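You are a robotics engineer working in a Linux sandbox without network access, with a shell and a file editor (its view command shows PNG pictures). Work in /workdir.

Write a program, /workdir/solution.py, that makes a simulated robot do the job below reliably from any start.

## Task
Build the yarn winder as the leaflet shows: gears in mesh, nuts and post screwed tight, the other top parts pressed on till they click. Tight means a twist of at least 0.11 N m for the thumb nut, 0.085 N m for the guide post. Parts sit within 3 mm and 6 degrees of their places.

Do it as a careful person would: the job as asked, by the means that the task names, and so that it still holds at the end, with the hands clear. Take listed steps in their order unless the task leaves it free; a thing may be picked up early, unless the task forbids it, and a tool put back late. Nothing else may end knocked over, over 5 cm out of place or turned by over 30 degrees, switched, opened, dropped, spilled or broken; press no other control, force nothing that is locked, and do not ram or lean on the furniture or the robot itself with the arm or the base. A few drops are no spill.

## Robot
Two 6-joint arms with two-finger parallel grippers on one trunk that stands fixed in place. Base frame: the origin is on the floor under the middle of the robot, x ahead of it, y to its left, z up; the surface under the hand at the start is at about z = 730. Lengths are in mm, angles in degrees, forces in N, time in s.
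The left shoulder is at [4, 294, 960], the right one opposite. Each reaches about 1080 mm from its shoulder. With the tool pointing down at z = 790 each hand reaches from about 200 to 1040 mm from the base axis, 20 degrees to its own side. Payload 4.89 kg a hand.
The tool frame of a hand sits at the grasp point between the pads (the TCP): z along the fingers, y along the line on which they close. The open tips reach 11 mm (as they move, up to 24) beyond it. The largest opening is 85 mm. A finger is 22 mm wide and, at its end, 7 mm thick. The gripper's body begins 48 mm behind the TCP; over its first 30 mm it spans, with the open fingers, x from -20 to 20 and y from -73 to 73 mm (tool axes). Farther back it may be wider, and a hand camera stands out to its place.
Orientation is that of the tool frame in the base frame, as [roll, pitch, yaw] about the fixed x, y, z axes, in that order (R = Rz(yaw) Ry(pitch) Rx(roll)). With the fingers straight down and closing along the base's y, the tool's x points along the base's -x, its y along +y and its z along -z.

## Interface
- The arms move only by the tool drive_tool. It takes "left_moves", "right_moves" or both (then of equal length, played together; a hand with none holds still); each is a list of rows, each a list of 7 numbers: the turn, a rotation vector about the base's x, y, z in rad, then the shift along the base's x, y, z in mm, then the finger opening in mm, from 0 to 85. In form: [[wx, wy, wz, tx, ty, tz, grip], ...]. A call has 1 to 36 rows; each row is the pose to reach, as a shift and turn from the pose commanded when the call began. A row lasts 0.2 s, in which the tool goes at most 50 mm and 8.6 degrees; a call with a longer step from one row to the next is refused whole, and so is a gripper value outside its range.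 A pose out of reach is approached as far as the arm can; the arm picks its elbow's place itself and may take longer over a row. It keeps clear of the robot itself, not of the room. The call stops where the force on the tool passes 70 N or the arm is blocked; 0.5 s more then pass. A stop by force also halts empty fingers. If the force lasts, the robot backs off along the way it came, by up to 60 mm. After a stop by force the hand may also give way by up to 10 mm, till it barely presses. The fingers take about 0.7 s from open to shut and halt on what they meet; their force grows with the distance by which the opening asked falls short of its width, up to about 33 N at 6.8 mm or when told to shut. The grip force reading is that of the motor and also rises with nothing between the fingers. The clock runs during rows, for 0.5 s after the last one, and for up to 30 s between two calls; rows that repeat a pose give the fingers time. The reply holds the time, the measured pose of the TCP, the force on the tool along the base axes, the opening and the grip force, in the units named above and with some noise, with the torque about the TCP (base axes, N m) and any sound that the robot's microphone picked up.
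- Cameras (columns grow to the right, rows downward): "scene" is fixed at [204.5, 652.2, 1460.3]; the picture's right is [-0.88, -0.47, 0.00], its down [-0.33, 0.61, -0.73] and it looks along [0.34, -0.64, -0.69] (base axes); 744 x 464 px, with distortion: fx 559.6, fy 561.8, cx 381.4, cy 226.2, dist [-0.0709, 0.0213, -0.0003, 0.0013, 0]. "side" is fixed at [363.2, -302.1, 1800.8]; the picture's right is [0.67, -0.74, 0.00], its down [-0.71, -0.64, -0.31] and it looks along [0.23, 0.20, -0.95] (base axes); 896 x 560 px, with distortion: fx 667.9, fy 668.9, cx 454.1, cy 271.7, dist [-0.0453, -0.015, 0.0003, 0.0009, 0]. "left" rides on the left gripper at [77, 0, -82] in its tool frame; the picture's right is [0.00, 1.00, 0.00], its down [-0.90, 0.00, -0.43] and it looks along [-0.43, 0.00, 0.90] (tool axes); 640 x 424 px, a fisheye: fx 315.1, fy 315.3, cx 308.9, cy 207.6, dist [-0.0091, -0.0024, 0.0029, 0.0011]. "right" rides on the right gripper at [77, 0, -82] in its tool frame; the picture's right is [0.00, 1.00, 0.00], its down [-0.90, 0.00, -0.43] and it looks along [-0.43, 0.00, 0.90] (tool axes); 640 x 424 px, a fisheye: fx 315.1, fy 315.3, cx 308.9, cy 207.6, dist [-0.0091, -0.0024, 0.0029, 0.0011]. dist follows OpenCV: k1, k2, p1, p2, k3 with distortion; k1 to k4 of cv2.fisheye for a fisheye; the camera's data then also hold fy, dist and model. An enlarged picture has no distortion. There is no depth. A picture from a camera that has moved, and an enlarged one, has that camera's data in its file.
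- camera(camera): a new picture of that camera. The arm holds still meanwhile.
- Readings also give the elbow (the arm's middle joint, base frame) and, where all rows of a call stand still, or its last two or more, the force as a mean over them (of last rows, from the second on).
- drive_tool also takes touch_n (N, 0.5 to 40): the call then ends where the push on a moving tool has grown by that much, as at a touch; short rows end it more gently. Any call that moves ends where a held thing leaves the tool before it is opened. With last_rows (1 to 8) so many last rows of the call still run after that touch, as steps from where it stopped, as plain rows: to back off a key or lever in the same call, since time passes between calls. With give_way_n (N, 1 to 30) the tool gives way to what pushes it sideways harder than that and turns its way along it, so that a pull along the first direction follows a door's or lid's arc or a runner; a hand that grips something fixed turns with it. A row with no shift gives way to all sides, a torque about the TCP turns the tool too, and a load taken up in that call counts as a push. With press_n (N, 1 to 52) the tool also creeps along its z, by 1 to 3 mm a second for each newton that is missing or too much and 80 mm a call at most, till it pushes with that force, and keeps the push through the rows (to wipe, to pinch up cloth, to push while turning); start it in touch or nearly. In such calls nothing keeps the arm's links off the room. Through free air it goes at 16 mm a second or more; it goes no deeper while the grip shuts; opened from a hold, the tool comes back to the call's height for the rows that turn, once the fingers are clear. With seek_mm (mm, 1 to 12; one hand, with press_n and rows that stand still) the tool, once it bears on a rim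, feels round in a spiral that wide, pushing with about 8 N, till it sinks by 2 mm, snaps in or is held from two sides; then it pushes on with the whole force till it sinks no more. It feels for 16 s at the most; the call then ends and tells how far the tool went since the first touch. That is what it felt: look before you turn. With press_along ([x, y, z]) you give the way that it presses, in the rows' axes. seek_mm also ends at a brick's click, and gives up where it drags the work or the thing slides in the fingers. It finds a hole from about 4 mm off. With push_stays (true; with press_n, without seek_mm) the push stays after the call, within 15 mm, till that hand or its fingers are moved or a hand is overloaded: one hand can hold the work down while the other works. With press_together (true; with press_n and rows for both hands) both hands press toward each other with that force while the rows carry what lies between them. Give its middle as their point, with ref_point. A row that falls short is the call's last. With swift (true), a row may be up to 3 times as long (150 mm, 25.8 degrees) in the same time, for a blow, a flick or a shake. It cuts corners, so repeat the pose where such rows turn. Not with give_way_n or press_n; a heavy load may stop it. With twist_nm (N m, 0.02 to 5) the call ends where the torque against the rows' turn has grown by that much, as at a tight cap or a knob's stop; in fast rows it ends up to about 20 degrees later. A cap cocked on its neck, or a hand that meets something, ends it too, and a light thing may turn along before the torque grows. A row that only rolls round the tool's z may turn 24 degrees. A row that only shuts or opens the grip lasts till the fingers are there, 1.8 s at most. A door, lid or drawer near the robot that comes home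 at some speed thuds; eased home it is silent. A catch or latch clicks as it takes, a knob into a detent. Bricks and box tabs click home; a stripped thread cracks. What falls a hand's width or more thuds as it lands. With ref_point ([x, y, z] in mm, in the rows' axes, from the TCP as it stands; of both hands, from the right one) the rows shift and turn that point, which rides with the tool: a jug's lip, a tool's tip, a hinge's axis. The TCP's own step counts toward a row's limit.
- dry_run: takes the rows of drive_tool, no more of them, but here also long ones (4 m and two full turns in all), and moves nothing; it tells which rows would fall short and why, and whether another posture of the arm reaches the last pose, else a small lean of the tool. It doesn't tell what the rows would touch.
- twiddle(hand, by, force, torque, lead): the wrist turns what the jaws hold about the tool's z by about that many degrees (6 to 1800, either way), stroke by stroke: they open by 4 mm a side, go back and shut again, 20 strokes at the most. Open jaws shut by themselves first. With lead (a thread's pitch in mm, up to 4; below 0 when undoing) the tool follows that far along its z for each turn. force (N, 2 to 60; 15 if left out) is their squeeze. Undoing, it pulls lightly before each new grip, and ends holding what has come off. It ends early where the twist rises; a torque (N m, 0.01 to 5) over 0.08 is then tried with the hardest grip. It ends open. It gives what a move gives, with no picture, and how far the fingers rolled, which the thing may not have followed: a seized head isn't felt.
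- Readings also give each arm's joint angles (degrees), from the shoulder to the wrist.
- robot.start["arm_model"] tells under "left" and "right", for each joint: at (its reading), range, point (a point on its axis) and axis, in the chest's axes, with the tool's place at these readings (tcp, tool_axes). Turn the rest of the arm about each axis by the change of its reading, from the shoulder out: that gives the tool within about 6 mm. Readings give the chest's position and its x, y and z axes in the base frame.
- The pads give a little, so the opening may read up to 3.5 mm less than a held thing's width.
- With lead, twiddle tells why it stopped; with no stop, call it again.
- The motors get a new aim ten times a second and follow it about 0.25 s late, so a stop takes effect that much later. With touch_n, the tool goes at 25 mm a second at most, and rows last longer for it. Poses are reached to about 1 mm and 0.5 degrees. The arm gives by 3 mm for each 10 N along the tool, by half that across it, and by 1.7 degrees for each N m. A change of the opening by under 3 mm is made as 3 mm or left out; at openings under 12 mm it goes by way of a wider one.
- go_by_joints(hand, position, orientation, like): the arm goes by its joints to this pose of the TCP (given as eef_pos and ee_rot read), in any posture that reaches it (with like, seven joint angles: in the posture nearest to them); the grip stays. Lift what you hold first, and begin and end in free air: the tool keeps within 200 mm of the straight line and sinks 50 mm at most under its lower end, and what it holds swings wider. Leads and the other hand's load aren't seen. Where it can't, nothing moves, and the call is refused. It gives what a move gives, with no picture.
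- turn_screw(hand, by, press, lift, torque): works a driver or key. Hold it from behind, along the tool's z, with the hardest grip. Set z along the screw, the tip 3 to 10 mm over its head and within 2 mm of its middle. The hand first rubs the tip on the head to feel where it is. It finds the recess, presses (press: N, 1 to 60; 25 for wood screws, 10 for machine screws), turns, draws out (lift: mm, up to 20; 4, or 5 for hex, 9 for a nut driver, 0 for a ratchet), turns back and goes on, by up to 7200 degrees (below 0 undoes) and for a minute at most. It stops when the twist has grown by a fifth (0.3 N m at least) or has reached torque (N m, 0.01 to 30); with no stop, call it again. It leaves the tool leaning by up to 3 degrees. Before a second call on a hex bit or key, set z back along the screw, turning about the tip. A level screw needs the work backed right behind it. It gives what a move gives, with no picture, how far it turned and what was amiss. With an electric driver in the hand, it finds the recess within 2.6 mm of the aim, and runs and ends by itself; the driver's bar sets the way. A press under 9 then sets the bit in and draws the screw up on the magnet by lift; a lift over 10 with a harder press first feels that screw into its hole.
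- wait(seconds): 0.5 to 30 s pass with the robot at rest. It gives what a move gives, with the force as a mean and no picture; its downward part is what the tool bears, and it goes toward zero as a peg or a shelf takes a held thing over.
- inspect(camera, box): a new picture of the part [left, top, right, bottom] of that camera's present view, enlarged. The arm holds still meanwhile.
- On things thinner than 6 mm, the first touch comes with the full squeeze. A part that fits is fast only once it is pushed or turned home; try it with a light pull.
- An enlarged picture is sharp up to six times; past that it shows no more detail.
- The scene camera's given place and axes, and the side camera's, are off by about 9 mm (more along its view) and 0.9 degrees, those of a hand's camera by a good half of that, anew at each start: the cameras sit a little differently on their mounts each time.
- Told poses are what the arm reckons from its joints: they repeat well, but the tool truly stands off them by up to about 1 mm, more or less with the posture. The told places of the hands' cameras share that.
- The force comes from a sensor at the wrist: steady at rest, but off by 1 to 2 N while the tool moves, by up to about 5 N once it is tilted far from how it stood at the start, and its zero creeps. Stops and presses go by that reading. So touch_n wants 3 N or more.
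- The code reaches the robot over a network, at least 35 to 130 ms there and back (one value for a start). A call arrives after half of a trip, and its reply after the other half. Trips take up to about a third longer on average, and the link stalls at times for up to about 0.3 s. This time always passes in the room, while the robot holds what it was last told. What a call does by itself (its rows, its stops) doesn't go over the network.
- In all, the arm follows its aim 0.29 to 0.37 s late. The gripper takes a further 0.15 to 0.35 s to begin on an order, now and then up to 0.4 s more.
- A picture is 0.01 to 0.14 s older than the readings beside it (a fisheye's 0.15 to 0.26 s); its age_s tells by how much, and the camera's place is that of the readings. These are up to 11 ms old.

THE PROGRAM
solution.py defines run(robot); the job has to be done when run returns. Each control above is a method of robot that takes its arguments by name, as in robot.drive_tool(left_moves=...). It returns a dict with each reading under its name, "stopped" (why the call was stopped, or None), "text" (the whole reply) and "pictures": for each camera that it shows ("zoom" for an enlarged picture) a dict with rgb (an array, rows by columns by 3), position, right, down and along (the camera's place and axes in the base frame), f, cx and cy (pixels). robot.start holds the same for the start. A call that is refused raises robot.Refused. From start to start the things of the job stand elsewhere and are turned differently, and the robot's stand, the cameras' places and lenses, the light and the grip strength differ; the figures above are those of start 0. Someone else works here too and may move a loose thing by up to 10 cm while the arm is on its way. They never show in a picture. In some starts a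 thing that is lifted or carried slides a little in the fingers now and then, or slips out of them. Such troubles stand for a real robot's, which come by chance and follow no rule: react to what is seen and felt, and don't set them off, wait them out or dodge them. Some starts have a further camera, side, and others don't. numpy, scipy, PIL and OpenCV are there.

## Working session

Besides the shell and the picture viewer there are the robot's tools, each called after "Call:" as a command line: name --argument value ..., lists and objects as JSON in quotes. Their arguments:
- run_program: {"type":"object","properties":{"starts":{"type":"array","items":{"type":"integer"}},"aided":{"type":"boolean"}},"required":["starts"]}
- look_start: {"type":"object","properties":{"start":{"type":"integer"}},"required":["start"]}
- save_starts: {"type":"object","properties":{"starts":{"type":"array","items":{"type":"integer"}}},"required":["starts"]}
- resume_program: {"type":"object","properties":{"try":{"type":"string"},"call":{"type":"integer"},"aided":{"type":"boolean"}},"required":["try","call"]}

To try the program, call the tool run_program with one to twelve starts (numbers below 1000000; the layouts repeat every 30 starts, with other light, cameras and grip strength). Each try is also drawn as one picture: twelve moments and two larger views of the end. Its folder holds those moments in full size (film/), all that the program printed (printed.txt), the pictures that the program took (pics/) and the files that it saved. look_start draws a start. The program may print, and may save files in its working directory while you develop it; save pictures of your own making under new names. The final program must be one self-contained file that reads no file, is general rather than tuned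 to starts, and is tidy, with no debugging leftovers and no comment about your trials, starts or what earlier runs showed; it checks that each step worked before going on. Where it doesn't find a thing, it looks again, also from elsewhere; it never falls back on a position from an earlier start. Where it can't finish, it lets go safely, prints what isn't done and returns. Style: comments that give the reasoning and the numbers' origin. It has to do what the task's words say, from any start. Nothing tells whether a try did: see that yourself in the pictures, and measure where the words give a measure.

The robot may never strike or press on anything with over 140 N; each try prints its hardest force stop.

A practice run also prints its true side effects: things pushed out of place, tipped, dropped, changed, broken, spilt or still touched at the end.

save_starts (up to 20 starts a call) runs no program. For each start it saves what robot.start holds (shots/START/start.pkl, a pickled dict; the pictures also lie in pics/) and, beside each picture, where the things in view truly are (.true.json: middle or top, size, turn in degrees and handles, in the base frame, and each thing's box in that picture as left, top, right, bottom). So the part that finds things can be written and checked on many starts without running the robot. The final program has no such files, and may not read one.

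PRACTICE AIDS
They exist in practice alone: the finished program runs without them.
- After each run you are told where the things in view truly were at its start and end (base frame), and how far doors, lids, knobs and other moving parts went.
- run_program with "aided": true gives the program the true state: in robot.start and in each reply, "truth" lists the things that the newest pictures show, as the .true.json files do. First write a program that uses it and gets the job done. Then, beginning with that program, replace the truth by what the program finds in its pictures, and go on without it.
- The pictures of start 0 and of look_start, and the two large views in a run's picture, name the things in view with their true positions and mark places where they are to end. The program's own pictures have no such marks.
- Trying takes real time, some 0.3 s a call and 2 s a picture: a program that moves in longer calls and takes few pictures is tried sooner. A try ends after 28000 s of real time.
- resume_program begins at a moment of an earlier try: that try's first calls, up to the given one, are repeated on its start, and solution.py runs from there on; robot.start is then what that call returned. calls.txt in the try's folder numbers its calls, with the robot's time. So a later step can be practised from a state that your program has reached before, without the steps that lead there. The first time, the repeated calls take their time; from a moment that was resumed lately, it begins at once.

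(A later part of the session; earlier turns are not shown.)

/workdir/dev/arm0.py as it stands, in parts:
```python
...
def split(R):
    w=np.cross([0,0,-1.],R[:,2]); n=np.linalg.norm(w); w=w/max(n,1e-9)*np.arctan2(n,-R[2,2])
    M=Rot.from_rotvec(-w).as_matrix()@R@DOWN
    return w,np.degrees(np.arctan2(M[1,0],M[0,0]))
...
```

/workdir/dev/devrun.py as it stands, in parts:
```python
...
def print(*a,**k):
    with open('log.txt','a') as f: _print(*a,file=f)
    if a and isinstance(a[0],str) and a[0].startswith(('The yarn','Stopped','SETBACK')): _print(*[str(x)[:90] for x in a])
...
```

View /tmp/o.png

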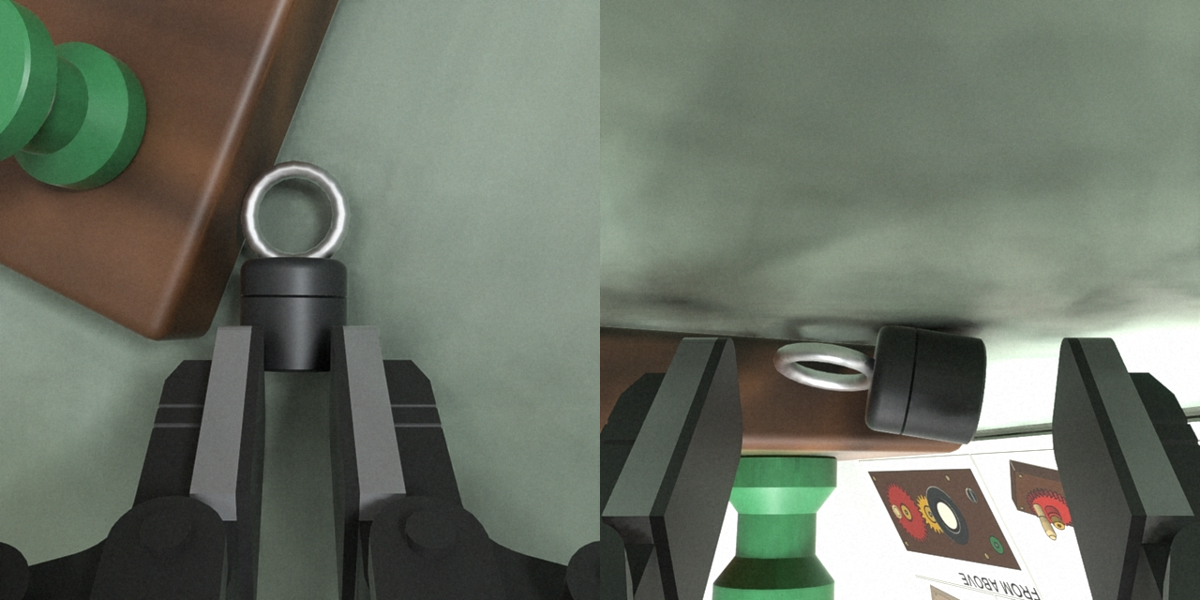

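```bash
cd /workdir && cat > solution.py <<'EOF'
import numpy as np
def run(robot):
    print([l for l in robot.start["text"].split("\n") if "gripper" in l or "stopped" in l or "eef" in l or "ee_rot" in l])
    for name in ("left","right"):
        if robot.start[name+"_eef_pos"][2] < 900:
            r = robot.inspect(camera=name, box=[200,120,420,340])
            print([t for t in (r["truth"]["things"] if isinstance(r["truth"],dict) else r["truth"]) if "eye" in t["name"]])
EOF
```

```text
(no output)
```

Call:
resume_program --try "042_start111" --call 456 --aided true

```text
start 111: the program ran to its end; ended at 1336 s after 1 calls; force stops 0; side effects: none; picture: runs/047_start111/film.png
truly, at the start (base frame, mm): gear spacer middle [717.0, -253.0, 735.0], turned 10.0 degrees; gear spacer middle [811.0, -435.0, 735.0], turned -163.0 degrees; gear spacer middle [665.0, -222.0, 735.0], turned -174.0 degrees; large gear middle [552.0, -165.0, 745.0], turned 4.0 degrees; middle gear middle [704.0, -325.0, 741.0], turned 155.0 degrees; small gear middle [908.0, -397.0, 755.0], turned 173.0 degrees; thumb nut middle [918.0, -87.0, 736.0], turned 76.0 degrees; thumb nut middle [902.0, -7.0, 736.0], turned 115.0 degrees; thumb nut middle [861.0, 214.0, 736.0], turned -172.0 degrees; crank handle middle [789.0, -273.0, 741.0], turned 5.0 degrees; yarn platter middle [634.0, 241.0, 738.0], turned -11.0 degrees; winding cone middle [639.0, 56.0, 752.0], turned 79.0 degrees; tension spool middle [810.0, -204.0, 741.0], turned -7.0 degrees; guide post middle [956.0, 232.0, 740.0], turned 100.0 degrees; guide eye middle [818.0, 145.0, 738.0], turned -105.0 degrees
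truly, at the end (base frame, mm): gear spacer middle [770.0, -32.0, 755.0], turned 9.0 degrees; gear spacer middle [770.0, 14.0, 755.0], turned -165.0 degrees; large gear middle [770.0, -105.0, 775.0], turned -90.0 degrees; middle gear middle [770.0, -32.0, 771.0], turned -140.0 degrees; small gear middle [770.0, 13.0, 785.0], turned -180.0 degrees; thumb nut middle [770.0, -105.0, 789.0], turned 117.0 degrees; thumb nut middle [770.0, -32.0, 789.0], turned 146.0 degrees; thumb nut middle [770.0, 14.0, 824.0], turned -171.0 degrees; crank handle middle [789.0, -273.0, 741.0], turned 5.0 degrees; yarn platter middle [770.0, 13.0, 808.0], turned -11.0 degrees; winding cone middle [639.0, 56.0, 752.0], turned 79.0 degrees; tension spool middle [805.0, 102.0, 765.0], turned -136.0 degrees; guide post middle [740.0, 102.0, 791.0], turned -42.0 degrees; guide eye middle [810.0, 142.0, 738.0], turned 151.0 degrees; braiding bobbin middle [777.0, 467.0, 748.0], turned -90.0 degrees; braiding bobbin middle [705.0, 467.0, 748.0], turned -90.0 degrees
['left_eef_pos: [784.9, 213.2, 800.2]', 'left_ee_rot: [-179.5, 46.7, 113.1]', 'left_gripper_width: 49.2', 'left_gripper_force: 0.1', 'right_eef_pos: [380.2, -400.0, 1080.4]', 'right_ee_rot: [-179.8, 0.0, -180.0]', 'right_gripper_width: 85.2', 'right_gripper_force: 0.0']
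[{'name': 'guide eye', 'centre': [810.0, 142.0, 738.0], 'size': [18.0, 21.0, 36.0], 'yaw': 151.0, 'tilt': 98, 'foot_top_z': [725.0, 751.0]}]
```

Call:
resume_program --try "042_start111" --call 483 --aided true

```text
start 111: the program ran to its end; ended at 1409 s after 1 calls; force stops 0; side effects: none; picture: runs/048_start111/film.png
truly, at the start (base frame, mm): gear spacer middle [717.0, -253.0, 735.0], turned 10.0 degrees; gear spacer middle [811.0, -435.0, 735.0], turned -163.0 degrees; gear spacer middle [665.0, -222.0, 735.0], turned -174.0 degrees; large gear middle [552.0, -165.0, 745.0], turned 4.0 degrees; middle gear middle [704.0, -325.0, 741.0], turned 155.0 degrees; small gear middle [908.0, -397.0, 755.0], turned 173.0 degrees; thumb nut middle [918.0, -87.0, 736.0], turned 76.0 degrees; thumb nut middle [902.0, -7.0, 736.0], turned 115.0 degrees; thumb nut middle [861.0, 214.0, 736.0], turned -172.0 degrees; crank handle middle [789.0, -273.0, 741.0], turned 5.0 degrees; yarn platter middle [634.0, 241.0, 738.0], turned -11.0 degrees; winding cone middle [639.0, 56.0, 752.0], turned 79.0 degrees; tension spool middle [810.0, -204.0, 741.0], turned -7.0 degrees; guide post middle [956.0, 232.0, 740.0], turned 100.0 degrees; guide eye middle [818.0, 145.0, 738.0], turned -105.0 degrees
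truly, at the end (base frame, mm): gear spacer middle [770.0, 14.0, 755.0], turned -165.0 degrees; large gear middle [770.0, -105.0, 775.0], turned -90.0 degrees; middle gear middle [770.0, -32.0, 771.0], turned -140.0 degrees; small gear middle [770.0, 13.0, 785.0], turned -180.0 degrees; thumb nut middle [770.0, -105.0, 789.0], turned 117.0 degrees; thumb nut middle [770.0, -32.0, 789.0], turned 146.0 degrees; thumb nut middle [770.0, 14.0, 824.0], turned -171.0 degrees; crank handle middle [789.0, -273.0, 741.0], turned 5.0 degrees; yarn platter middle [770.0, 13.0, 808.0], turned -11.0 degrees; winding cone middle [639.0, 56.0, 752.0], turned 79.0 degrees; tension spool middle [805.0, 102.0, 765.0], turned -136.0 degrees; guide post middle [740.0, 102.0, 791.0], turned -42.0 degrees; guide eye middle [804.0, 142.0, 738.0], turned 122.0 degrees; braiding bobbin middle [777.0, 467.0, 748.0], turned -90.0 degrees; braiding bobbin middle [705.0, 467.0, 748.0], turned -90.0 degrees; largest counterweight middle [860.0, 495.0, 736.0], turned -90.0 degrees
['left_eef_pos: [787.9, 209.3, 803.5]', 'left_ee_rot: [-178.9, 44.1, 110.3]', 'left_gripper_width: 49.2', 'left_gripper_force: 0.1', 'right_eef_pos: [380.1, -399.8, 1079.5]', 'right_ee_rot: [-179.9, -0.1, -180.0]', 'right_gripper_width: 85.2', 'right_gripper_force: 0.0']
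[{'name': 'guide eye', 'centre': [804.0, 142.0, 738.0], 'size': [18.0, 21.0, 36.0], 'yaw': 122.0, 'tilt': 98, 'foot_top_z': [723.0, 753.0]}]
```

Call:
resume_program --try "042_start111" --call 508 --aided true

```text
start 111: the program ran to its end; ended at 1475 s after 1 calls; force stops 0; side effects: none; picture: runs/049_start111/film.png
truly, at the start (base frame, mm): gear spacer middle [717.0, -253.0, 735.0], turned 10.0 degrees; gear spacer middle [811.0, -435.0, 735.0], turned -163.0 degrees; gear spacer middle [665.0, -222.0, 735.0], turned -174.0 degrees; large gear middle [552.0, -165.0, 745.0], turned 4.0 degrees; middle gear middle [704.0, -325.0, 741.0], turned 155.0 degrees; small gear middle [908.0, -397.0, 755.0], turned 173.0 degrees; thumb nut middle [918.0, -87.0, 736.0], turned 76.0 degrees; thumb nut middle [902.0, -7.0, 736.0], turned 115.0 degrees; thumb nut middle [861.0, 214.0, 736.0], turned -172.0 degrees; crank handle middle [789.0, -273.0, 741.0], turned 5.0 degrees; yarn platter middle [634.0, 241.0, 738.0], turned -11.0 degrees; winding cone middle [639.0, 56.0, 752.0], turned 79.0 degrees; tension spool middle [810.0, -204.0, 741.0], turned -7.0 degrees; guide post middle [956.0, 232.0, 740.0], turned 100.0 degrees; guide eye middle [818.0, 145.0, 738.0], turned -105.0 degrees
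truly, at the end (base frame, mm): gear spacer middle [770.0, 14.0, 755.0], turned -165.0 degrees; large gear middle [770.0, -105.0, 775.0], turned -90.0 degrees; middle gear middle [770.0, -32.0, 771.0], turned -140.0 degrees; small gear middle [770.0, 13.0, 785.0], turned -180.0 degrees; thumb nut middle [770.0, -105.0, 789.0], turned 117.0 degrees; thumb nut middle [770.0, -32.0, 789.0], turned 146.0 degrees; thumb nut middle [770.0, 14.0, 824.0], turned -171.0 degrees; crank handle middle [789.0, -273.0, 741.0], turned 5.0 degrees; yarn platter middle [770.0, 13.0, 808.0], turned -11.0 degrees; winding cone middle [639.0, 56.0, 752.0], turned 79.0 degrees; tension spool middle [805.0, 102.0, 765.0], turned -136.0 degrees; guide post middle [740.0, 102.0, 791.0], turned -42.0 degrees; guide eye middle [802.0, 141.0, 738.0], turned 146.0 degrees; braiding bobbin middle [777.0, 467.0, 748.0], turned -90.0 degrees; braiding bobbin middle [705.0, 467.0, 748.0], turned -90.0 degrees; yarn winder leaflet middle [1058.0, -61.0, 863.0], turned -93.0 degrees
['left_eef_pos: [794.6, 162.5, 820.7]', 'left_ee_rot: [176.4, 10.7, 101.0]', 'left_gripper_width: 42.8', 'left_gripper_force: 0.1', 'right_eef_pos: [380.0, -399.9, 1079.5]', 'right_ee_rot: [-179.9, -0.1, -180.0]', 'right_gripper_width: 85.2', 'right_gripper_force: 0.0']
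[{'name': 'guide eye', 'centre': [802.0, 141.0, 738.0], 'size': [18.0, 21.0, 36.0], 'yaw': 146.0, 'tilt': 98, 'foot_top_z': [725.0, 751.0]}]
```

Call:
resume_program --try "042_start111" --call 634 --aided true

```text
start 111: the program ran to its end; ended at 1827 s after 1 calls; force stops 0; side effects: none; picture: runs/050_start111/film.png
truly, at the start (base frame, mm): gear spacer middle [717.0, -253.0, 735.0], turned 10.0 degrees; gear spacer middle [811.0, -435.0, 735.0], turned -163.0 degrees; gear spacer middle [665.0, -222.0, 735.0], turned -174.0 degrees; large gear middle [552.0, -165.0, 745.0], turned 4.0 degrees; middle gear middle [704.0, -325.0, 741.0], turned 155.0 degrees; small gear middle [908.0, -397.0, 755.0], turned 173.0 degrees; thumb nut middle [918.0, -87.0, 736.0], turned 76.0 degrees; thumb nut middle [902.0, -7.0, 736.0], turned 115.0 degrees; thumb nut middle [861.0, 214.0, 736.0], turned -172.0 degrees; crank handle middle [789.0, -273.0, 741.0], turned 5.0 degrees; yarn platter middle [634.0, 241.0, 738.0], turned -11.0 degrees; winding cone middle [639.0, 56.0, 752.0], turned 79.0 degrees; tension spool middle [810.0, -204.0, 741.0], turned -7.0 degrees; guide post middle [956.0, 232.0, 740.0], turned 100.0 degrees; guide eye middle [818.0, 145.0, 738.0], turned -105.0 degrees
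truly, at the end (base frame, mm): large gear middle [770.0, -105.0, 775.0], turned -90.0 degrees; middle gear middle [770.0, -32.0, 771.0], turned -140.0 degrees; small gear middle [770.0, 13.0, 785.0], turned -180.0 degrees; thumb nut middle [770.0, -105.0, 789.0], turned 117.0 degrees; thumb nut middle [770.0, -32.0, 789.0], turned 146.0 degrees; thumb nut middle [770.0, 14.0, 824.0], turned -171.0 degrees; crank handle middle [789.0, -273.0, 741.0], turned 5.0 degrees; yarn platter middle [770.0, 13.0, 808.0], turned -11.0 degrees; winding cone middle [639.0, 56.0, 752.0], turned 79.0 degrees; tension spool middle [805.0, 102.0, 765.0], turned -136.0 degrees; guide post middle [740.0, 102.0, 791.0], turned -42.0 degrees; guide eye middle [788.0, 140.0, 738.0], turned -132.0 degrees; braiding bobbin middle [777.0, 467.0, 748.0], turned -90.0 degrees; braiding bobbin middle [705.0, 467.0, 748.0], turned -90.0 degrees; largest counterweight middle [860.0, 495.0, 736.0], turned -90.0 degrees; braiding bobbin middle [777.0, 533.0, 748.0], turned -90.0 degrees
['left_eef_pos: [783.2, 200.5, 810.9]', 'left_ee_rot: [-172.7, -37.7, -92.5]', 'left_gripper_width: 49.2', 'left_gripper_force: 0.1', 'right_eef_pos: [380.4, -399.7, 1080.2]', 'right_ee_rot: [-179.9, -0.1, 179.9]', 'right_gripper_width: 85.2', 'right_gripper_force: 0.0']
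[{'name': 'guide eye', 'centre': [788.0, 140.0, 738.0], 'size': [18.0, 21.0, 36.0], 'yaw': -132.0, 'tilt': 98, 'foot_top_z': [725.0, 751.0]}]
```

```bash
cd /workdir && cp dev/final_042.py solution.py; python3 - <<'EOF'
from PIL import Image
import glob
im=Image.new('RGB',(1600,400))
for i,f in enumerate(sorted(glob.glob('runs/04[7-9]_start111/pics/*zoom.png')+glob.glob('runs/050_start111/pics/*zoom.png'))):
    t=Image.open(f).convert('RGB').resize((400,400)); im.paste(t,(400*i,0))
im.save('/tmp/o.png')
EOF
```

```text
(no output)
```

View /tmp/o.png

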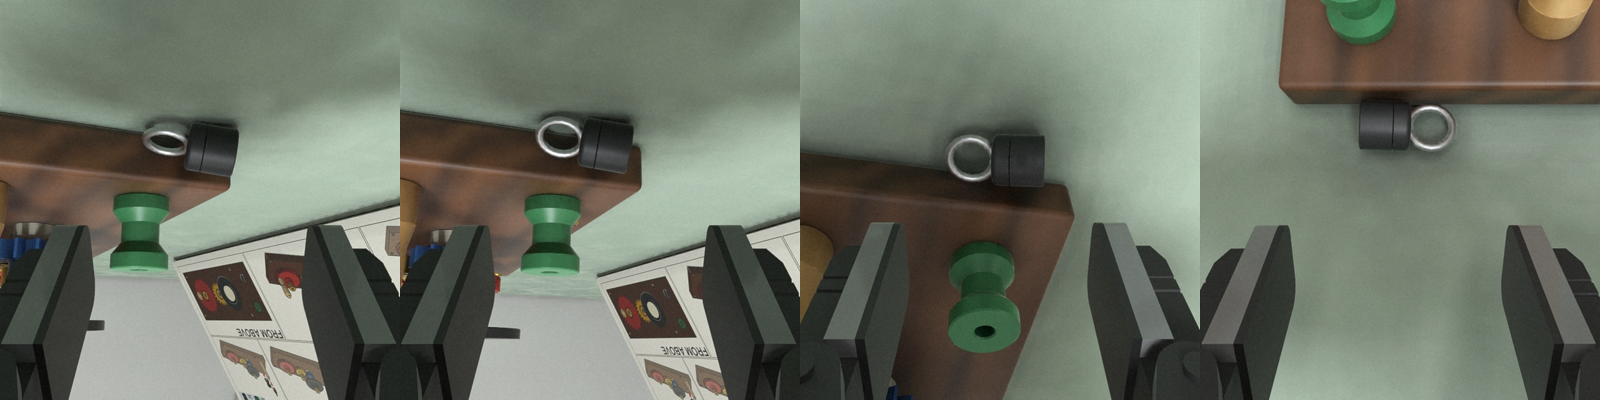

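```bash
cd /workdir && cat > solution.py <<'EOF'
import numpy as np
def run(robot):
    print([l for l in robot.start["text"].split("\n") if "left_gripper" in l or "stopped" in l or "left_eef" in l or "left_ee_rot" in l or "left_wrist" in l])
    r = robot.inspect(camera="left", box=[200,120,420,340])
EOF
```

```text
(no output)
```

Call:
resume_program --try "042_start111" --call 454

```text
start 111: the program ran to its end; ended at 1333 s after 1 calls; force stops 0; side effects: none; picture: runs/051_start111/film.png
truly, at the start (base frame, mm): gear spacer middle [717.0, -253.0, 735.0], turned 10.0 degrees; gear spacer middle [811.0, -435.0, 735.0], turned -163.0 degrees; gear spacer middle [665.0, -222.0, 735.0], turned -174.0 degrees; large gear middle [552.0, -165.0, 745.0], turned 4.0 degrees; middle gear middle [704.0, -325.0, 741.0], turned 155.0 degrees; small gear middle [908.0, -397.0, 755.0], turned 173.0 degrees; thumb nut middle [918.0, -87.0, 736.0], turned 76.0 degrees; thumb nut middle [902.0, -7.0, 736.0], turned 115.0 degrees; thumb nut middle [861.0, 214.0, 736.0], turned -172.0 degrees; crank handle middle [789.0, -273.0, 741.0], turned 5.0 degrees; yarn platter middle [634.0, 241.0, 738.0], turned -11.0 degrees; winding cone middle [639.0, 56.0, 752.0], turned 79.0 degrees; tension spool middle [810.0, -204.0, 741.0], turned -7.0 degrees; guide post middle [956.0, 232.0, 740.0], turned 100.0 degrees; guide eye middle [818.0, 145.0, 738.0], turned -105.0 degrees
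truly, at the end (base frame, mm): gear spacer middle [770.0, 14.0, 755.0], turned -165.0 degrees; large gear middle [770.0, -105.0, 775.0], turned -90.0 degrees; middle gear middle [770.0, -32.0, 771.0], turned -140.0 degrees; small gear middle [770.0, 13.0, 785.0], turned -180.0 degrees; thumb nut middle [770.0, -105.0, 789.0], turned 117.0 degrees; thumb nut middle [770.0, -32.0, 789.0], turned 146.0 degrees; thumb nut middle [770.0, 14.0, 824.0], turned -171.0 degrees; crank handle middle [789.0, -273.0, 741.0], turned 5.0 degrees; yarn platter middle [770.0, 13.0, 808.0], turned -11.0 degrees; winding cone middle [639.0, 56.0, 752.0], turned 79.0 degrees; tension spool middle [805.0, 102.0, 765.0], turned -136.0 degrees; guide post middle [740.0, 102.0, 791.0], turned -42.0 degrees; guide eye middle [810.0, 142.0, 738.0], turned 151.0 degrees; braiding bobbin middle [777.0, 467.0, 748.0], turned -90.0 degrees; braiding bobbin middle [705.0, 467.0, 748.0], turned -90.0 degrees; largest counterweight middle [860.0, 495.0, 736.0], turned -90.0 degrees
['left_eef_pos: [803.2, 168.7, 755.6]', 'left_ee_rot: [179.9, 46.6, 113.1]', 'left_wrist_force: [-1.5, -2.8, 1.3]', 'left_gripper_width: 26.4', 'left_gripper_force: 0.0']
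```

Call:
resume_program --try "042_start111" --call 481

```text
start 111: the program ran to its end; ended at 1406 s after 1 calls; force stops 0; side effects: none; picture: runs/052_start111/film.png
truly, at the start (base frame, mm): gear spacer middle [717.0, -253.0, 735.0], turned 10.0 degrees; gear spacer middle [811.0, -435.0, 735.0], turned -163.0 degrees; gear spacer middle [665.0, -222.0, 735.0], turned -174.0 degrees; large gear middle [552.0, -165.0, 745.0], turned 4.0 degrees; middle gear middle [704.0, -325.0, 741.0], turned 155.0 degrees; small gear middle [908.0, -397.0, 755.0], turned 173.0 degrees; thumb nut middle [918.0, -87.0, 736.0], turned 76.0 degrees; thumb nut middle [902.0, -7.0, 736.0], turned 115.0 degrees; thumb nut middle [861.0, 214.0, 736.0], turned -172.0 degrees; crank handle middle [789.0, -273.0, 741.0], turned 5.0 degrees; yarn platter middle [634.0, 241.0, 738.0], turned -11.0 degrees; winding cone middle [639.0, 56.0, 752.0], turned 79.0 degrees; tension spool middle [810.0, -204.0, 741.0], turned -7.0 degrees; guide post middle [956.0, 232.0, 740.0], turned 100.0 degrees; guide eye middle [818.0, 145.0, 738.0], turned -105.0 degrees
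truly, at the end (base frame, mm): gear spacer middle [770.0, 14.0, 755.0], turned -165.0 degrees; large gear middle [770.0, -105.0, 775.0], turned -90.0 degrees; middle gear middle [770.0, -32.0, 771.0], turned -140.0 degrees; small gear middle [770.0, 13.0, 785.0], turned -180.0 degrees; thumb nut middle [770.0, -105.0, 789.0], turned 117.0 degrees; thumb nut middle [770.0, -32.0, 789.0], turned 146.0 degrees; thumb nut middle [770.0, 14.0, 824.0], turned -171.0 degrees; crank handle middle [789.0, -273.0, 741.0], turned 5.0 degrees; yarn platter middle [770.0, 13.0, 808.0], turned -11.0 degrees; winding cone middle [639.0, 56.0, 752.0], turned 79.0 degrees; tension spool middle [805.0, 102.0, 765.0], turned -136.0 degrees; guide post middle [740.0, 102.0, 791.0], turned -42.0 degrees; guide eye middle [804.0, 142.0, 738.0], turned 122.0 degrees; braiding bobbin middle [777.0, 467.0, 748.0], turned -90.0 degrees; braiding bobbin middle [705.0, 467.0, 748.0], turned -90.0 degrees; largest counterweight middle [860.0, 495.0, 736.0], turned -90.0 degrees
['left_eef_pos: [801.5, 166.5, 755.4]', 'left_ee_rot: [-178.9, 44.6, 110.3]', 'left_wrist_force: [-1.1, -2.1, 0.9]', 'left_gripper_width: 26.4', 'left_gripper_force: 0.0']
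```

Call:
resume_program --try "042_start111" --call 506

```text
start 111: the program ran to its end; ended at 1472 s after 1 calls; force stops 0; side effects: yw eye is still touched; picture: runs/053_start111/film.png
truly, at the start (base frame, mm): gear spacer middle [717.0, -253.0, 735.0], turned 10.0 degrees; gear spacer middle [811.0, -435.0, 735.0], turned -163.0 degrees; gear spacer middle [665.0, -222.0, 735.0], turned -174.0 degrees; large gear middle [552.0, -165.0, 745.0], turned 4.0 degrees; middle gear middle [704.0, -325.0, 741.0], turned 155.0 degrees; small gear middle [908.0, -397.0, 755.0], turned 173.0 degrees; thumb nut middle [918.0, -87.0, 736.0], turned 76.0 degrees; thumb nut middle [902.0, -7.0, 736.0], turned 115.0 degrees; thumb nut middle [861.0, 214.0, 736.0], turned -172.0 degrees; crank handle middle [789.0, -273.0, 741.0], turned 5.0 degrees; yarn platter middle [634.0, 241.0, 738.0], turned -11.0 degrees; winding cone middle [639.0, 56.0, 752.0], turned 79.0 degrees; tension spool middle [810.0, -204.0, 741.0], turned -7.0 degrees; guide post middle [956.0, 232.0, 740.0], turned 100.0 degrees; guide eye middle [818.0, 145.0, 738.0], turned -105.0 degrees
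truly, at the end (base frame, mm): gear spacer middle [770.0, -32.0, 755.0], turned 9.0 degrees; gear spacer middle [770.0, 14.0, 755.0], turned -165.0 degrees; gear spacer middle [770.0, -105.0, 755.0], turned 132.0 degrees; large gear middle [770.0, -105.0, 775.0], turned -90.0 degrees; middle gear middle [770.0, -32.0, 771.0], turned -140.0 degrees; small gear middle [770.0, 13.0, 785.0], turned -180.0 degrees; thumb nut middle [770.0, -105.0, 789.0], turned 117.0 degrees; thumb nut middle [770.0, -32.0, 789.0], turned 146.0 degrees; thumb nut middle [770.0, 14.0, 824.0], turned -171.0 degrees; crank handle middle [789.0, -273.0, 741.0], turned 5.0 degrees; yarn platter middle [770.0, 13.0, 808.0], turned -11.0 degrees; winding cone middle [639.0, 56.0, 752.0], turned 79.0 degrees; tension spool middle [805.0, 102.0, 765.0], turned -136.0 degrees; guide post middle [740.0, 102.0, 791.0], turned -42.0 degrees; guide eye middle [801.0, 141.0, 738.0], turned 148.0 degrees; braiding bobbin middle [777.0, 467.0, 748.0], turned -90.0 degrees
['left_eef_pos: [802.1, 151.2, 759.9]', 'left_ee_rot: [176.4, 10.7, 101.0]', 'left_wrist_force: [-0.9, -0.6, 5.3]', 'left_gripper_width: 26.8', 'left_gripper_force: 1.4']
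```

Call:
resume_program --try "042_start111" --call 632

```text
start 111: the program ran to its end; ended at 1824 s after 1 calls; force stops 0; side effects: yw eye is still touched; picture: runs/054_start111/film.png
truly, at the start (base frame, mm): gear spacer middle [717.0, -253.0, 735.0], turned 10.0 degrees; gear spacer middle [811.0, -435.0, 735.0], turned -163.0 degrees; gear spacer middle [665.0, -222.0, 735.0], turned -174.0 degrees; large gear middle [552.0, -165.0, 745.0], turned 4.0 degrees; middle gear middle [704.0, -325.0, 741.0], turned 155.0 degrees; small gear middle [908.0, -397.0, 755.0], turned 173.0 degrees; thumb nut middle [918.0, -87.0, 736.0], turned 76.0 degrees; thumb nut middle [902.0, -7.0, 736.0], turned 115.0 degrees; thumb nut middle [861.0, 214.0, 736.0], turned -172.0 degrees; crank handle middle [789.0, -273.0, 741.0], turned 5.0 degrees; yarn platter middle [634.0, 241.0, 738.0], turned -11.0 degrees; winding cone middle [639.0, 56.0, 752.0], turned 79.0 degrees; tension spool middle [810.0, -204.0, 741.0], turned -7.0 degrees; guide post middle [956.0, 232.0, 740.0], turned 100.0 degrees; guide eye middle [818.0, 145.0, 738.0], turned -105.0 degrees
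truly, at the end (base frame, mm): gear spacer middle [770.0, -32.0, 755.0], turned 9.0 degrees; gear spacer middle [770.0, 14.0, 755.0], turned -165.0 degrees; gear spacer middle [770.0, -105.0, 755.0], turned 132.0 degrees; large gear middle [770.0, -105.0, 775.0], turned -90.0 degrees; middle gear middle [770.0, -32.0, 771.0], turned -140.0 degrees; small gear middle [770.0, 13.0, 785.0], turned -180.0 degrees; thumb nut middle [770.0, -105.0, 789.0], turned 117.0 degrees; thumb nut middle [770.0, -32.0, 789.0], turned 146.0 degrees; thumb nut middle [770.0, 14.0, 824.0], turned -171.0 degrees; crank handle middle [789.0, -273.0, 741.0], turned 5.0 degrees; yarn platter middle [770.0, 13.0, 808.0], turned -11.0 degrees; winding cone middle [639.0, 56.0, 752.0], turned 79.0 degrees; tension spool middle [805.0, 102.0, 765.0], turned -136.0 degrees; guide post middle [740.0, 102.0, 791.0], turned -42.0 degrees; guide eye middle [788.0, 140.0, 738.0], turned -146.0 degrees; braiding bobbin middle [777.0, 467.0, 748.0], turned -90.0 degrees
['left_eef_pos: [789.2, 161.3, 759.8]', 'left_ee_rot: [-172.7, -37.7, -93.1]', 'left_wrist_force: [-0.3, -1.7, 0.0]', 'left_gripper_width: 25.9', 'left_gripper_force: 0.0']
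```

```bash
cd /workdir && cp dev/final_042.py solution.py; python3 - <<'EOF'
from PIL import Image
import glob
im=Image.new('RGB',(1600,400))
for i,f in enumerate(sorted(glob.glob('runs/05[1-4]_start111/pics/*zoom.png'))):
    t=Image.open(f).convert('RGB').resize((400,400)); im.paste(t,(400*i,0))
im.save('/tmp/o.png')
EOF
grep -h "^grip" runs/0[34]*/log.txt | awk '{d=$2-$3; k=$3; n[k]++; if(!(k in lo)||d<lo[k])lo[k]=d; if(!(k in hi)||d>hi[k])hi[k]=d} END{for(k in n) print k,n[k],lo[k],hi[k]}' | sort -n
```

```text
18 83 -0.5 0.2
18.0 122 -0.8 0.2
22 171 -9.7 0.1
22.0 5 -9.2 0.1
23.2 102 -0.8 -0.3
24 270 -1.4 0.2
24.0 95 -0.8 11.7
26 69 -9.4 0.1
28 51 -9 0.2
30.0 3 -0.1 0
35.0 2 -8.6 0.1
35.8 51 -1.1 0.3
39.2 40 -1.2 -0.3
42.3 8 -0.8 -0.1
42.4 4 -0.6 -0.2
42.6 1 -1 -1
42.7 43 -0.8 -0.2
54.0 6 0 1.2
```

View /tmp/o.png

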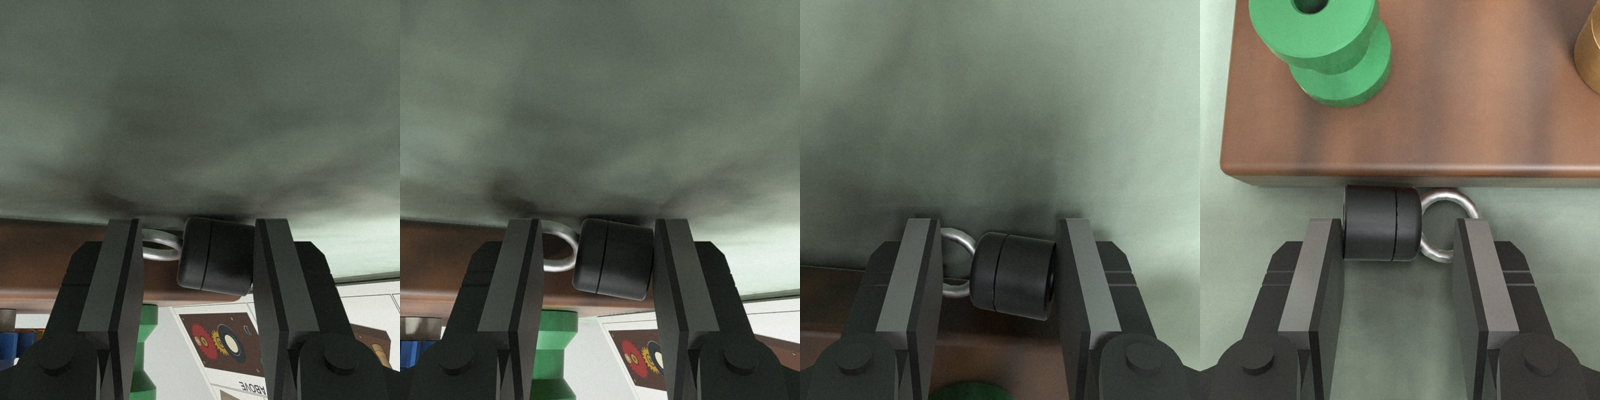

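```bash
cd /workdir
for s in 111 121; do echo $s; awk '$1>=50 && $1<=68{printf "%s:%s:%s ", $1,$2,substr($4,1,3)}' runs/042_start$s/calls.txt; echo; done
echo 117; awk '$1>=104 && $1<=122{printf "%s:%s:%s ", $1,$2,substr($4,1,3)}' runs/042_start117/calls.txt; echo
grep -h -B3 -A1 -E "SETBACK.*(shut on|fingers' way)" runs/0[234]*/log.txt | grep -E "^(plan|grip|SETBACK|locate)" | cut -c1-170 | head -120
```

```text
111
50:83.2:ins 51:84.4:dri 52:86.5:dri 53:88.2:dri 54:89.9:dri 55:91.2:dri 56:92.3:dri 57:94.0:dri 58:96.0:dri 59:96.0:cam 60:98.7:dri 61:102.0:dri 62:102.0:ins 63:103.3:dri 64:105.4:dri 65:107.7:dri 66:108.8:dri 67:108.8:ins 68:112.5:dri 
121
50:83.6:ins 51:84.8:dri 52:86.9:dri 53:88.6:dri 54:90.1:dri 55:91.4:dri 56:92.5:dri 57:94.4:dri 58:96.8:dri 59:96.8:ins 60:99.0:dri 61:99.1:ins 62:100.6:dri 63:100.7:ins 64:104.2:dri 65:104.3:ins 66:106.4:dri 67:106.5:ins 68:110.6:dri 
117
104:168.0:dri 105:170.1:dri 106:172.2:dri 107:174.7:dri 108:175.8:dri 109:176.9:dri 110:179.0:dri 111:182.3:dri 112:185.5:dri 113:185.5:ins 114:187.6:dri 115:187.7:ins 116:189.2:dri 117:189.3:ins 118:192.8:dri 119:192.9:ins 120:195.0:dri 121:195.0:ins 122:199.2:dri 
plan mount right (0, 0, 0, False) 36 [ 620. -205.  750.]
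locate spacer right [ 730. -221.  735.] 0.64 T:[-0. -1.  0.] tilt 0/0 yaw 68.0/0
grip 13.7 22 0.1 [-0.1 -0.8 -0. ] [-0.6, -0.1, 0.0]
SETBACK the spacer isn't what the jaws shut on
plan shift left (255, 14, 0, False) 38 [505. -46. 730.]
grip 14.8 24 0.1 [ 0.  -0.4  0.1] [-0.2, 0.0, 0.4]
SETBACK the thumb nut isn't what the jaws shut on
plan mount right (30, 0, 0, False) 36 [770.  14. 751.]
locate spacer right [ 595.  -155.4  735.6] 0.64 T:[-0.  -0.6 -0.6] tilt 0/0 yaw -117.0/0
grip 12.9 22 0.2 [-0.  -0.1 -0.2] [-0.5, 0.4, 0.1]
SETBACK the spacer isn't what the jaws shut on
plan mount right (0, 0, 0, False) 38 [670. -32. 783.]
locate thumb nut right [584.7 -61.1 736.6] 0.6 T:[ 0.3  0.1 -0.6] tilt 0/0 yaw 95.0/0
grip 14.3 24 0.0 [ 0.3  0.4 -0.6] [0.3, -0.6, 0.8]
SETBACK the thumb nut isn't what the jaws shut on
plan shift right (0, 0, 0, False) 38 [ 506. -126.  730.]
grip 15.6 24 1.0 [-0.3  0.1 -0.2] [-0.6, -1.4, 5.4]
SETBACK the thumb nut isn't what the jaws shut on
locate guide eye left [678.8 141.9 738.2] 0.47 T:[-0.3  1.1 -0.1] tilt 98/98 yaw 51.0/-132
grip 25.9 35.0 0.1 [ 0.   0.2 -0.9] [-1.7, 0.8, 1.4]
SETBACK the guide eye isn't what the jaws shut on
plan mount left (315, 0, 0, False) 38 [670. -36. 817.]
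locate thumb nut left [753.3 522.5 736.3] 0.37 T:[ -83.3 -604.5   53.7] tilt 0/0 yaw -172.0/0
grip 26.0 24 33.8 [-0.2 -0.   0.4] [-0.5, 0.8, 0.3]
SETBACK the thumb nut isn't what the jaws shut on
plan shift right (60, -14, 0, False) 38 [ 506. -176.  728.]
grip 13.3 24 3.8 [0.3 0.3 0.3] [-1.7, -0.9, 6.0]
SETBACK the thumb nut isn't what the jaws shut on
plan shift right (60, -14, 0, False) 38 [ 506. -176.  728.]
grip 15.2 24 0.6 [-0.7  0.   0.2] [-0.7, -0.7, 3.2]
SETBACK the thumb nut isn't what the jaws shut on
plan shift right (60, -14, 0, False) 38 [ 506. -176.  728.]
grip 14.0 24 6.3 [ 0.3 -0.1  0.3] [-2.6, -1.3, 6.9]
SETBACK the thumb nut isn't what the jaws shut on
plan shift right (60, 26, 0, False) 38 [ 506. -176.  728.]
grip 15.6 24 0.8 [-0.1  0.9 -0.7] [-0.5, 0.4, 3.1]
SETBACK the thumb nut isn't what the jaws shut on
plan shift right (60, -26, 0, False) 38 [ 506. -176.  728.]
grip 15.2 24 0.0 [-0.2  0.4 -0.2] [-0.8, -0.3, 3.4]
SETBACK the thumb nut isn't what the jaws shut on
plan shift right (285, 38, 0, False) 38 [ 506. -176.  728.]
grip 14.8 24 0.0 [-0.4  0.1  0.5] [-0.4, -0.6, 0.4]
SETBACK the thumb nut isn't what the jaws shut on
plan shift left (255, 14, 0, False) 38 [ 506. -176.  730.]
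grip 19.2 24 20.0 [-0.3  0.4  0.5] [-1.0, 0.7, 2.7]
SETBACK the thumb nut isn't what the jaws shut on
plan shift right (60, 14, 0, False) 38 [ 506. -176.  728.]
grip 16.0 24 2.0 [ 0.2 -0.2  0.2] [-2.4, 0.3, 4.7]
SETBACK the thumb nut isn't what the jaws shut on
plan mount right (15, 0, 0, False, False) 38 [671.  14. 760.]
locate small gear right [ 814.1 -257.4  754.6] 0.58 T:[-0.1  0.4  0.4] tilt 0/0 yaw -26.0/4
grip 14.9 24 0.0 [0.  0.1 0.4] [0.4, 0.5, 0.1]
SETBACK the small gear isn't what the jaws shut on
plan stand left (180, 58, 0, False, False) 38 [ 455. -267.  730.]
locate tension spool left [ 359.4 -369.2  742.1] 0.55 T:[-0.4  0.2 -1.1] tilt 90/90 yaw -96.0/174
grip 14.7 24.0 0.1 [-28.4  82.8  82.5] [-0.1, -0.1, -0.7]
SETBACK the tension spool isn't what the jaws shut on
plan stand left (180, 58, 0, False, False) 38 [ 455. -267.  730.]
locate tension spool left [ 359.6 -369.2  742.1] 0.55 T:[-0.6  0.2 -1.1] tilt 90/90 yaw -96.0/174
grip 14.7 24.0 0.0 [-28.5  85.2  83.4] [0.6, 0.1, -0.7]
SETBACK the tension spool isn't what the jaws shut on
plan stand left (180, 58, 0, False, False) 38 [ 455. -267.  730.]
locate tension spool left [ 359.5 -369.3  742.1] 0.57 T:[-0.5  0.3 -1.1] tilt 90/90 yaw -96.0/174
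grip 14.7 24.0 0.2 [-28.3  83.8  83.4] [0.1, 0.2, -0.5]
SETBACK the tension spool isn't what the jaws shut on
plan stand left (180, 58, 0, False, False) 38 [ 455. -267.  730.]
locate tension spool left [ 359.3 -368.9  742.1] 0.55 T:[-0.3 -0.1 -1.1] tilt 90/90 yaw -96.0/174
grip 14.7 24.0 0.0 [-28.7  84.8  82.5] [-0.1, 0.4, -0.6]
SETBACK the tension spool isn't what the jaws shut on
plan stand left (180, 58, 0, False, False) 38 [ 455. -267.  730.]
locate tension spool left [ 358.9 -369.2  742.1] 0.57 T:[ 0.1  0.2 -1.1] tilt 90/90 yaw -96.0/174
grip 15.2 24.0 0.1 [-27.5  82.4  81.7] [-0.2, 0.3, -0.7]
SETBACK the tension spool isn't what the jaws shut on
plan stand left (180, 58, 0, False, False) 38 [ 455. -267.  730.]
locate tension spool left [ 359.4 -369.1  742.1] 0.55 T:[-0.4  0.1 -1.1] tilt 90/90 yaw -96.0/174
grip 14.3 24.0 0.1 [-27.8  82.5  82.2] [-0.1, 0.2, -0.6]
SETBACK the tension spool isn't what the jaws shut on
plan stand left (180, 58, 0, False, False) 38 [ 455. -267.  730.]
locate tension spool left [ 359.6 -369.4  742.1] 0.56 T:[-0.6  0.4 -1.1] tilt 90/90 yaw -96.0/-6
grip 14.7 24.0 0.0 [-27.7  82.1  82.4] [0.2, 0.4, -0.8]
SETBACK the tension spool isn't what the jaws shut on
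plan stand left (180, 58, 0, False, False) 38 [ 455. -267.  730.]
locate tension spool left [ 359.  -368.9  742.1] 0.56 T:[-0.  -0.1 -1.1] tilt 90/90 yaw -96.0/174
grip 14.7 24.0 0.0 [-27.7  82.5  81.9] [0.0, 0.5, -0.5]
SETBACK the tension spool isn't what the jaws shut on
plan stand left (180, 58, 0, False, False) 38 [ 455. -267.  730.]
locate tension spool left [ 359.4 -369.3  742.1] 0.55 T:[-0.4  0.3 -1.1] tilt 90/90 yaw -96.0/174
grip 15.2 24.0 0.1 [-28.1  84.3  82.9] [0.0, 0.6, -0.5]
SETBACK the tension spool isn't what the jaws shut on
plan stand left (180, 58, 0, False, False) 38 [ 455. -267.  730.]
locate tension spool left [ 359.4 -369.4  742.1] 0.56 T:[-0.4  0.4 -1.1] tilt 90/90 yaw -96.0/174
grip 15.2 24.0 0.1 [-27.4  82.8  82.4] [0.0, 0.4, -0.5]
SETBACK the tension spool isn't what the jaws shut on
plan stand left (180, 58, 0, False, False) 38 [ 455. -267.  730.]
locate tension spool left [ 359.7 -369.7  742.2] 0.56 T:[-0.7  0.7 -1.2] tilt 90/90 yaw -96.0/174
grip 14.7 24.0 0.2 [-28.7  84.6  83.2] [0.4, 0.5, -0.4]
SETBACK the tension spool isn't what the jaws shut on
plan stand left (180, 58, 0, False, False) 38 [ 455. -267.  730.]
locate tension spool left [ 360.  -369.5  742.2] 0.56 T:[-1.   0.5 -1.2] tilt 90/90 yaw -96.0/174
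grip 15.2 24.0 0.1 [-28.2  83.   83.1] [-0.1, 0.8, -0.7]
SETBACK the tension spool isn't what the jaws shut on
plan mount right (0, 0, 0, False, False) 36 [619. -87. 749.]
locate spacer right [ 547.3 -474.1  734.3] 0.64 T:[ 1.7 -0.9  0.7] tilt 0/0 yaw -138.0/0
grip 12.9 22 0.1 [-0.1 -0.3 -0.1] [-0.5, 0.2, 0.5]
SETBACK the spacer isn't what the jaws shut on
plan mount right (15, 0, 0, False, False) 36 [670. -32. 750.]
locate spacer right [ 658.1 -304.6  734.8] 0.64 T:[-0.1 -0.4  0.2] tilt 0/0 yaw -1.0/0
grip 12.7 22 0.1 [-0.   0.4  0.2] [-0.3, 0.6, 0.0]
SETBACK the spacer isn't what the jaws shut on
plan mount right (45, 0, 0, False, False) 40 [670. -32. 760.]
locate middle gear right [ 771.3 -208.3  740.8] 0.65 T:[-0.3  0.3  0.2] tilt 0/0 yaw -18.0/2
grip 16.7 26 0.0 [ 0.3  0.2 -0.1] [-0.3, -0.5, 0.2]
SETBACK the middle gear isn't what the jaws shut on
grip 14.7 24.0 0.0 [-28.7  83.9  83. ] [0.2, -0.1, -0.7]
SETBACK the tension spool isn't what the jaws shut on
plan mount right (285, 0, 0, False, False) 36 [ 670. -106.  750.]
locate spacer right [ 879.9 -310.3  734.7] 0.63 T:[0.1 0.3 0.3] tilt 0/0 yaw -94.0/0
grip 13.2 22 0.2 [-0.1  0.2  0.1] [-0.7, 0.3, 0.2]
SETBACK the spacer isn't what the jaws shut on
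plan shift left (8, -104, 5, True, False) 49 [497.  58. 740.]
```

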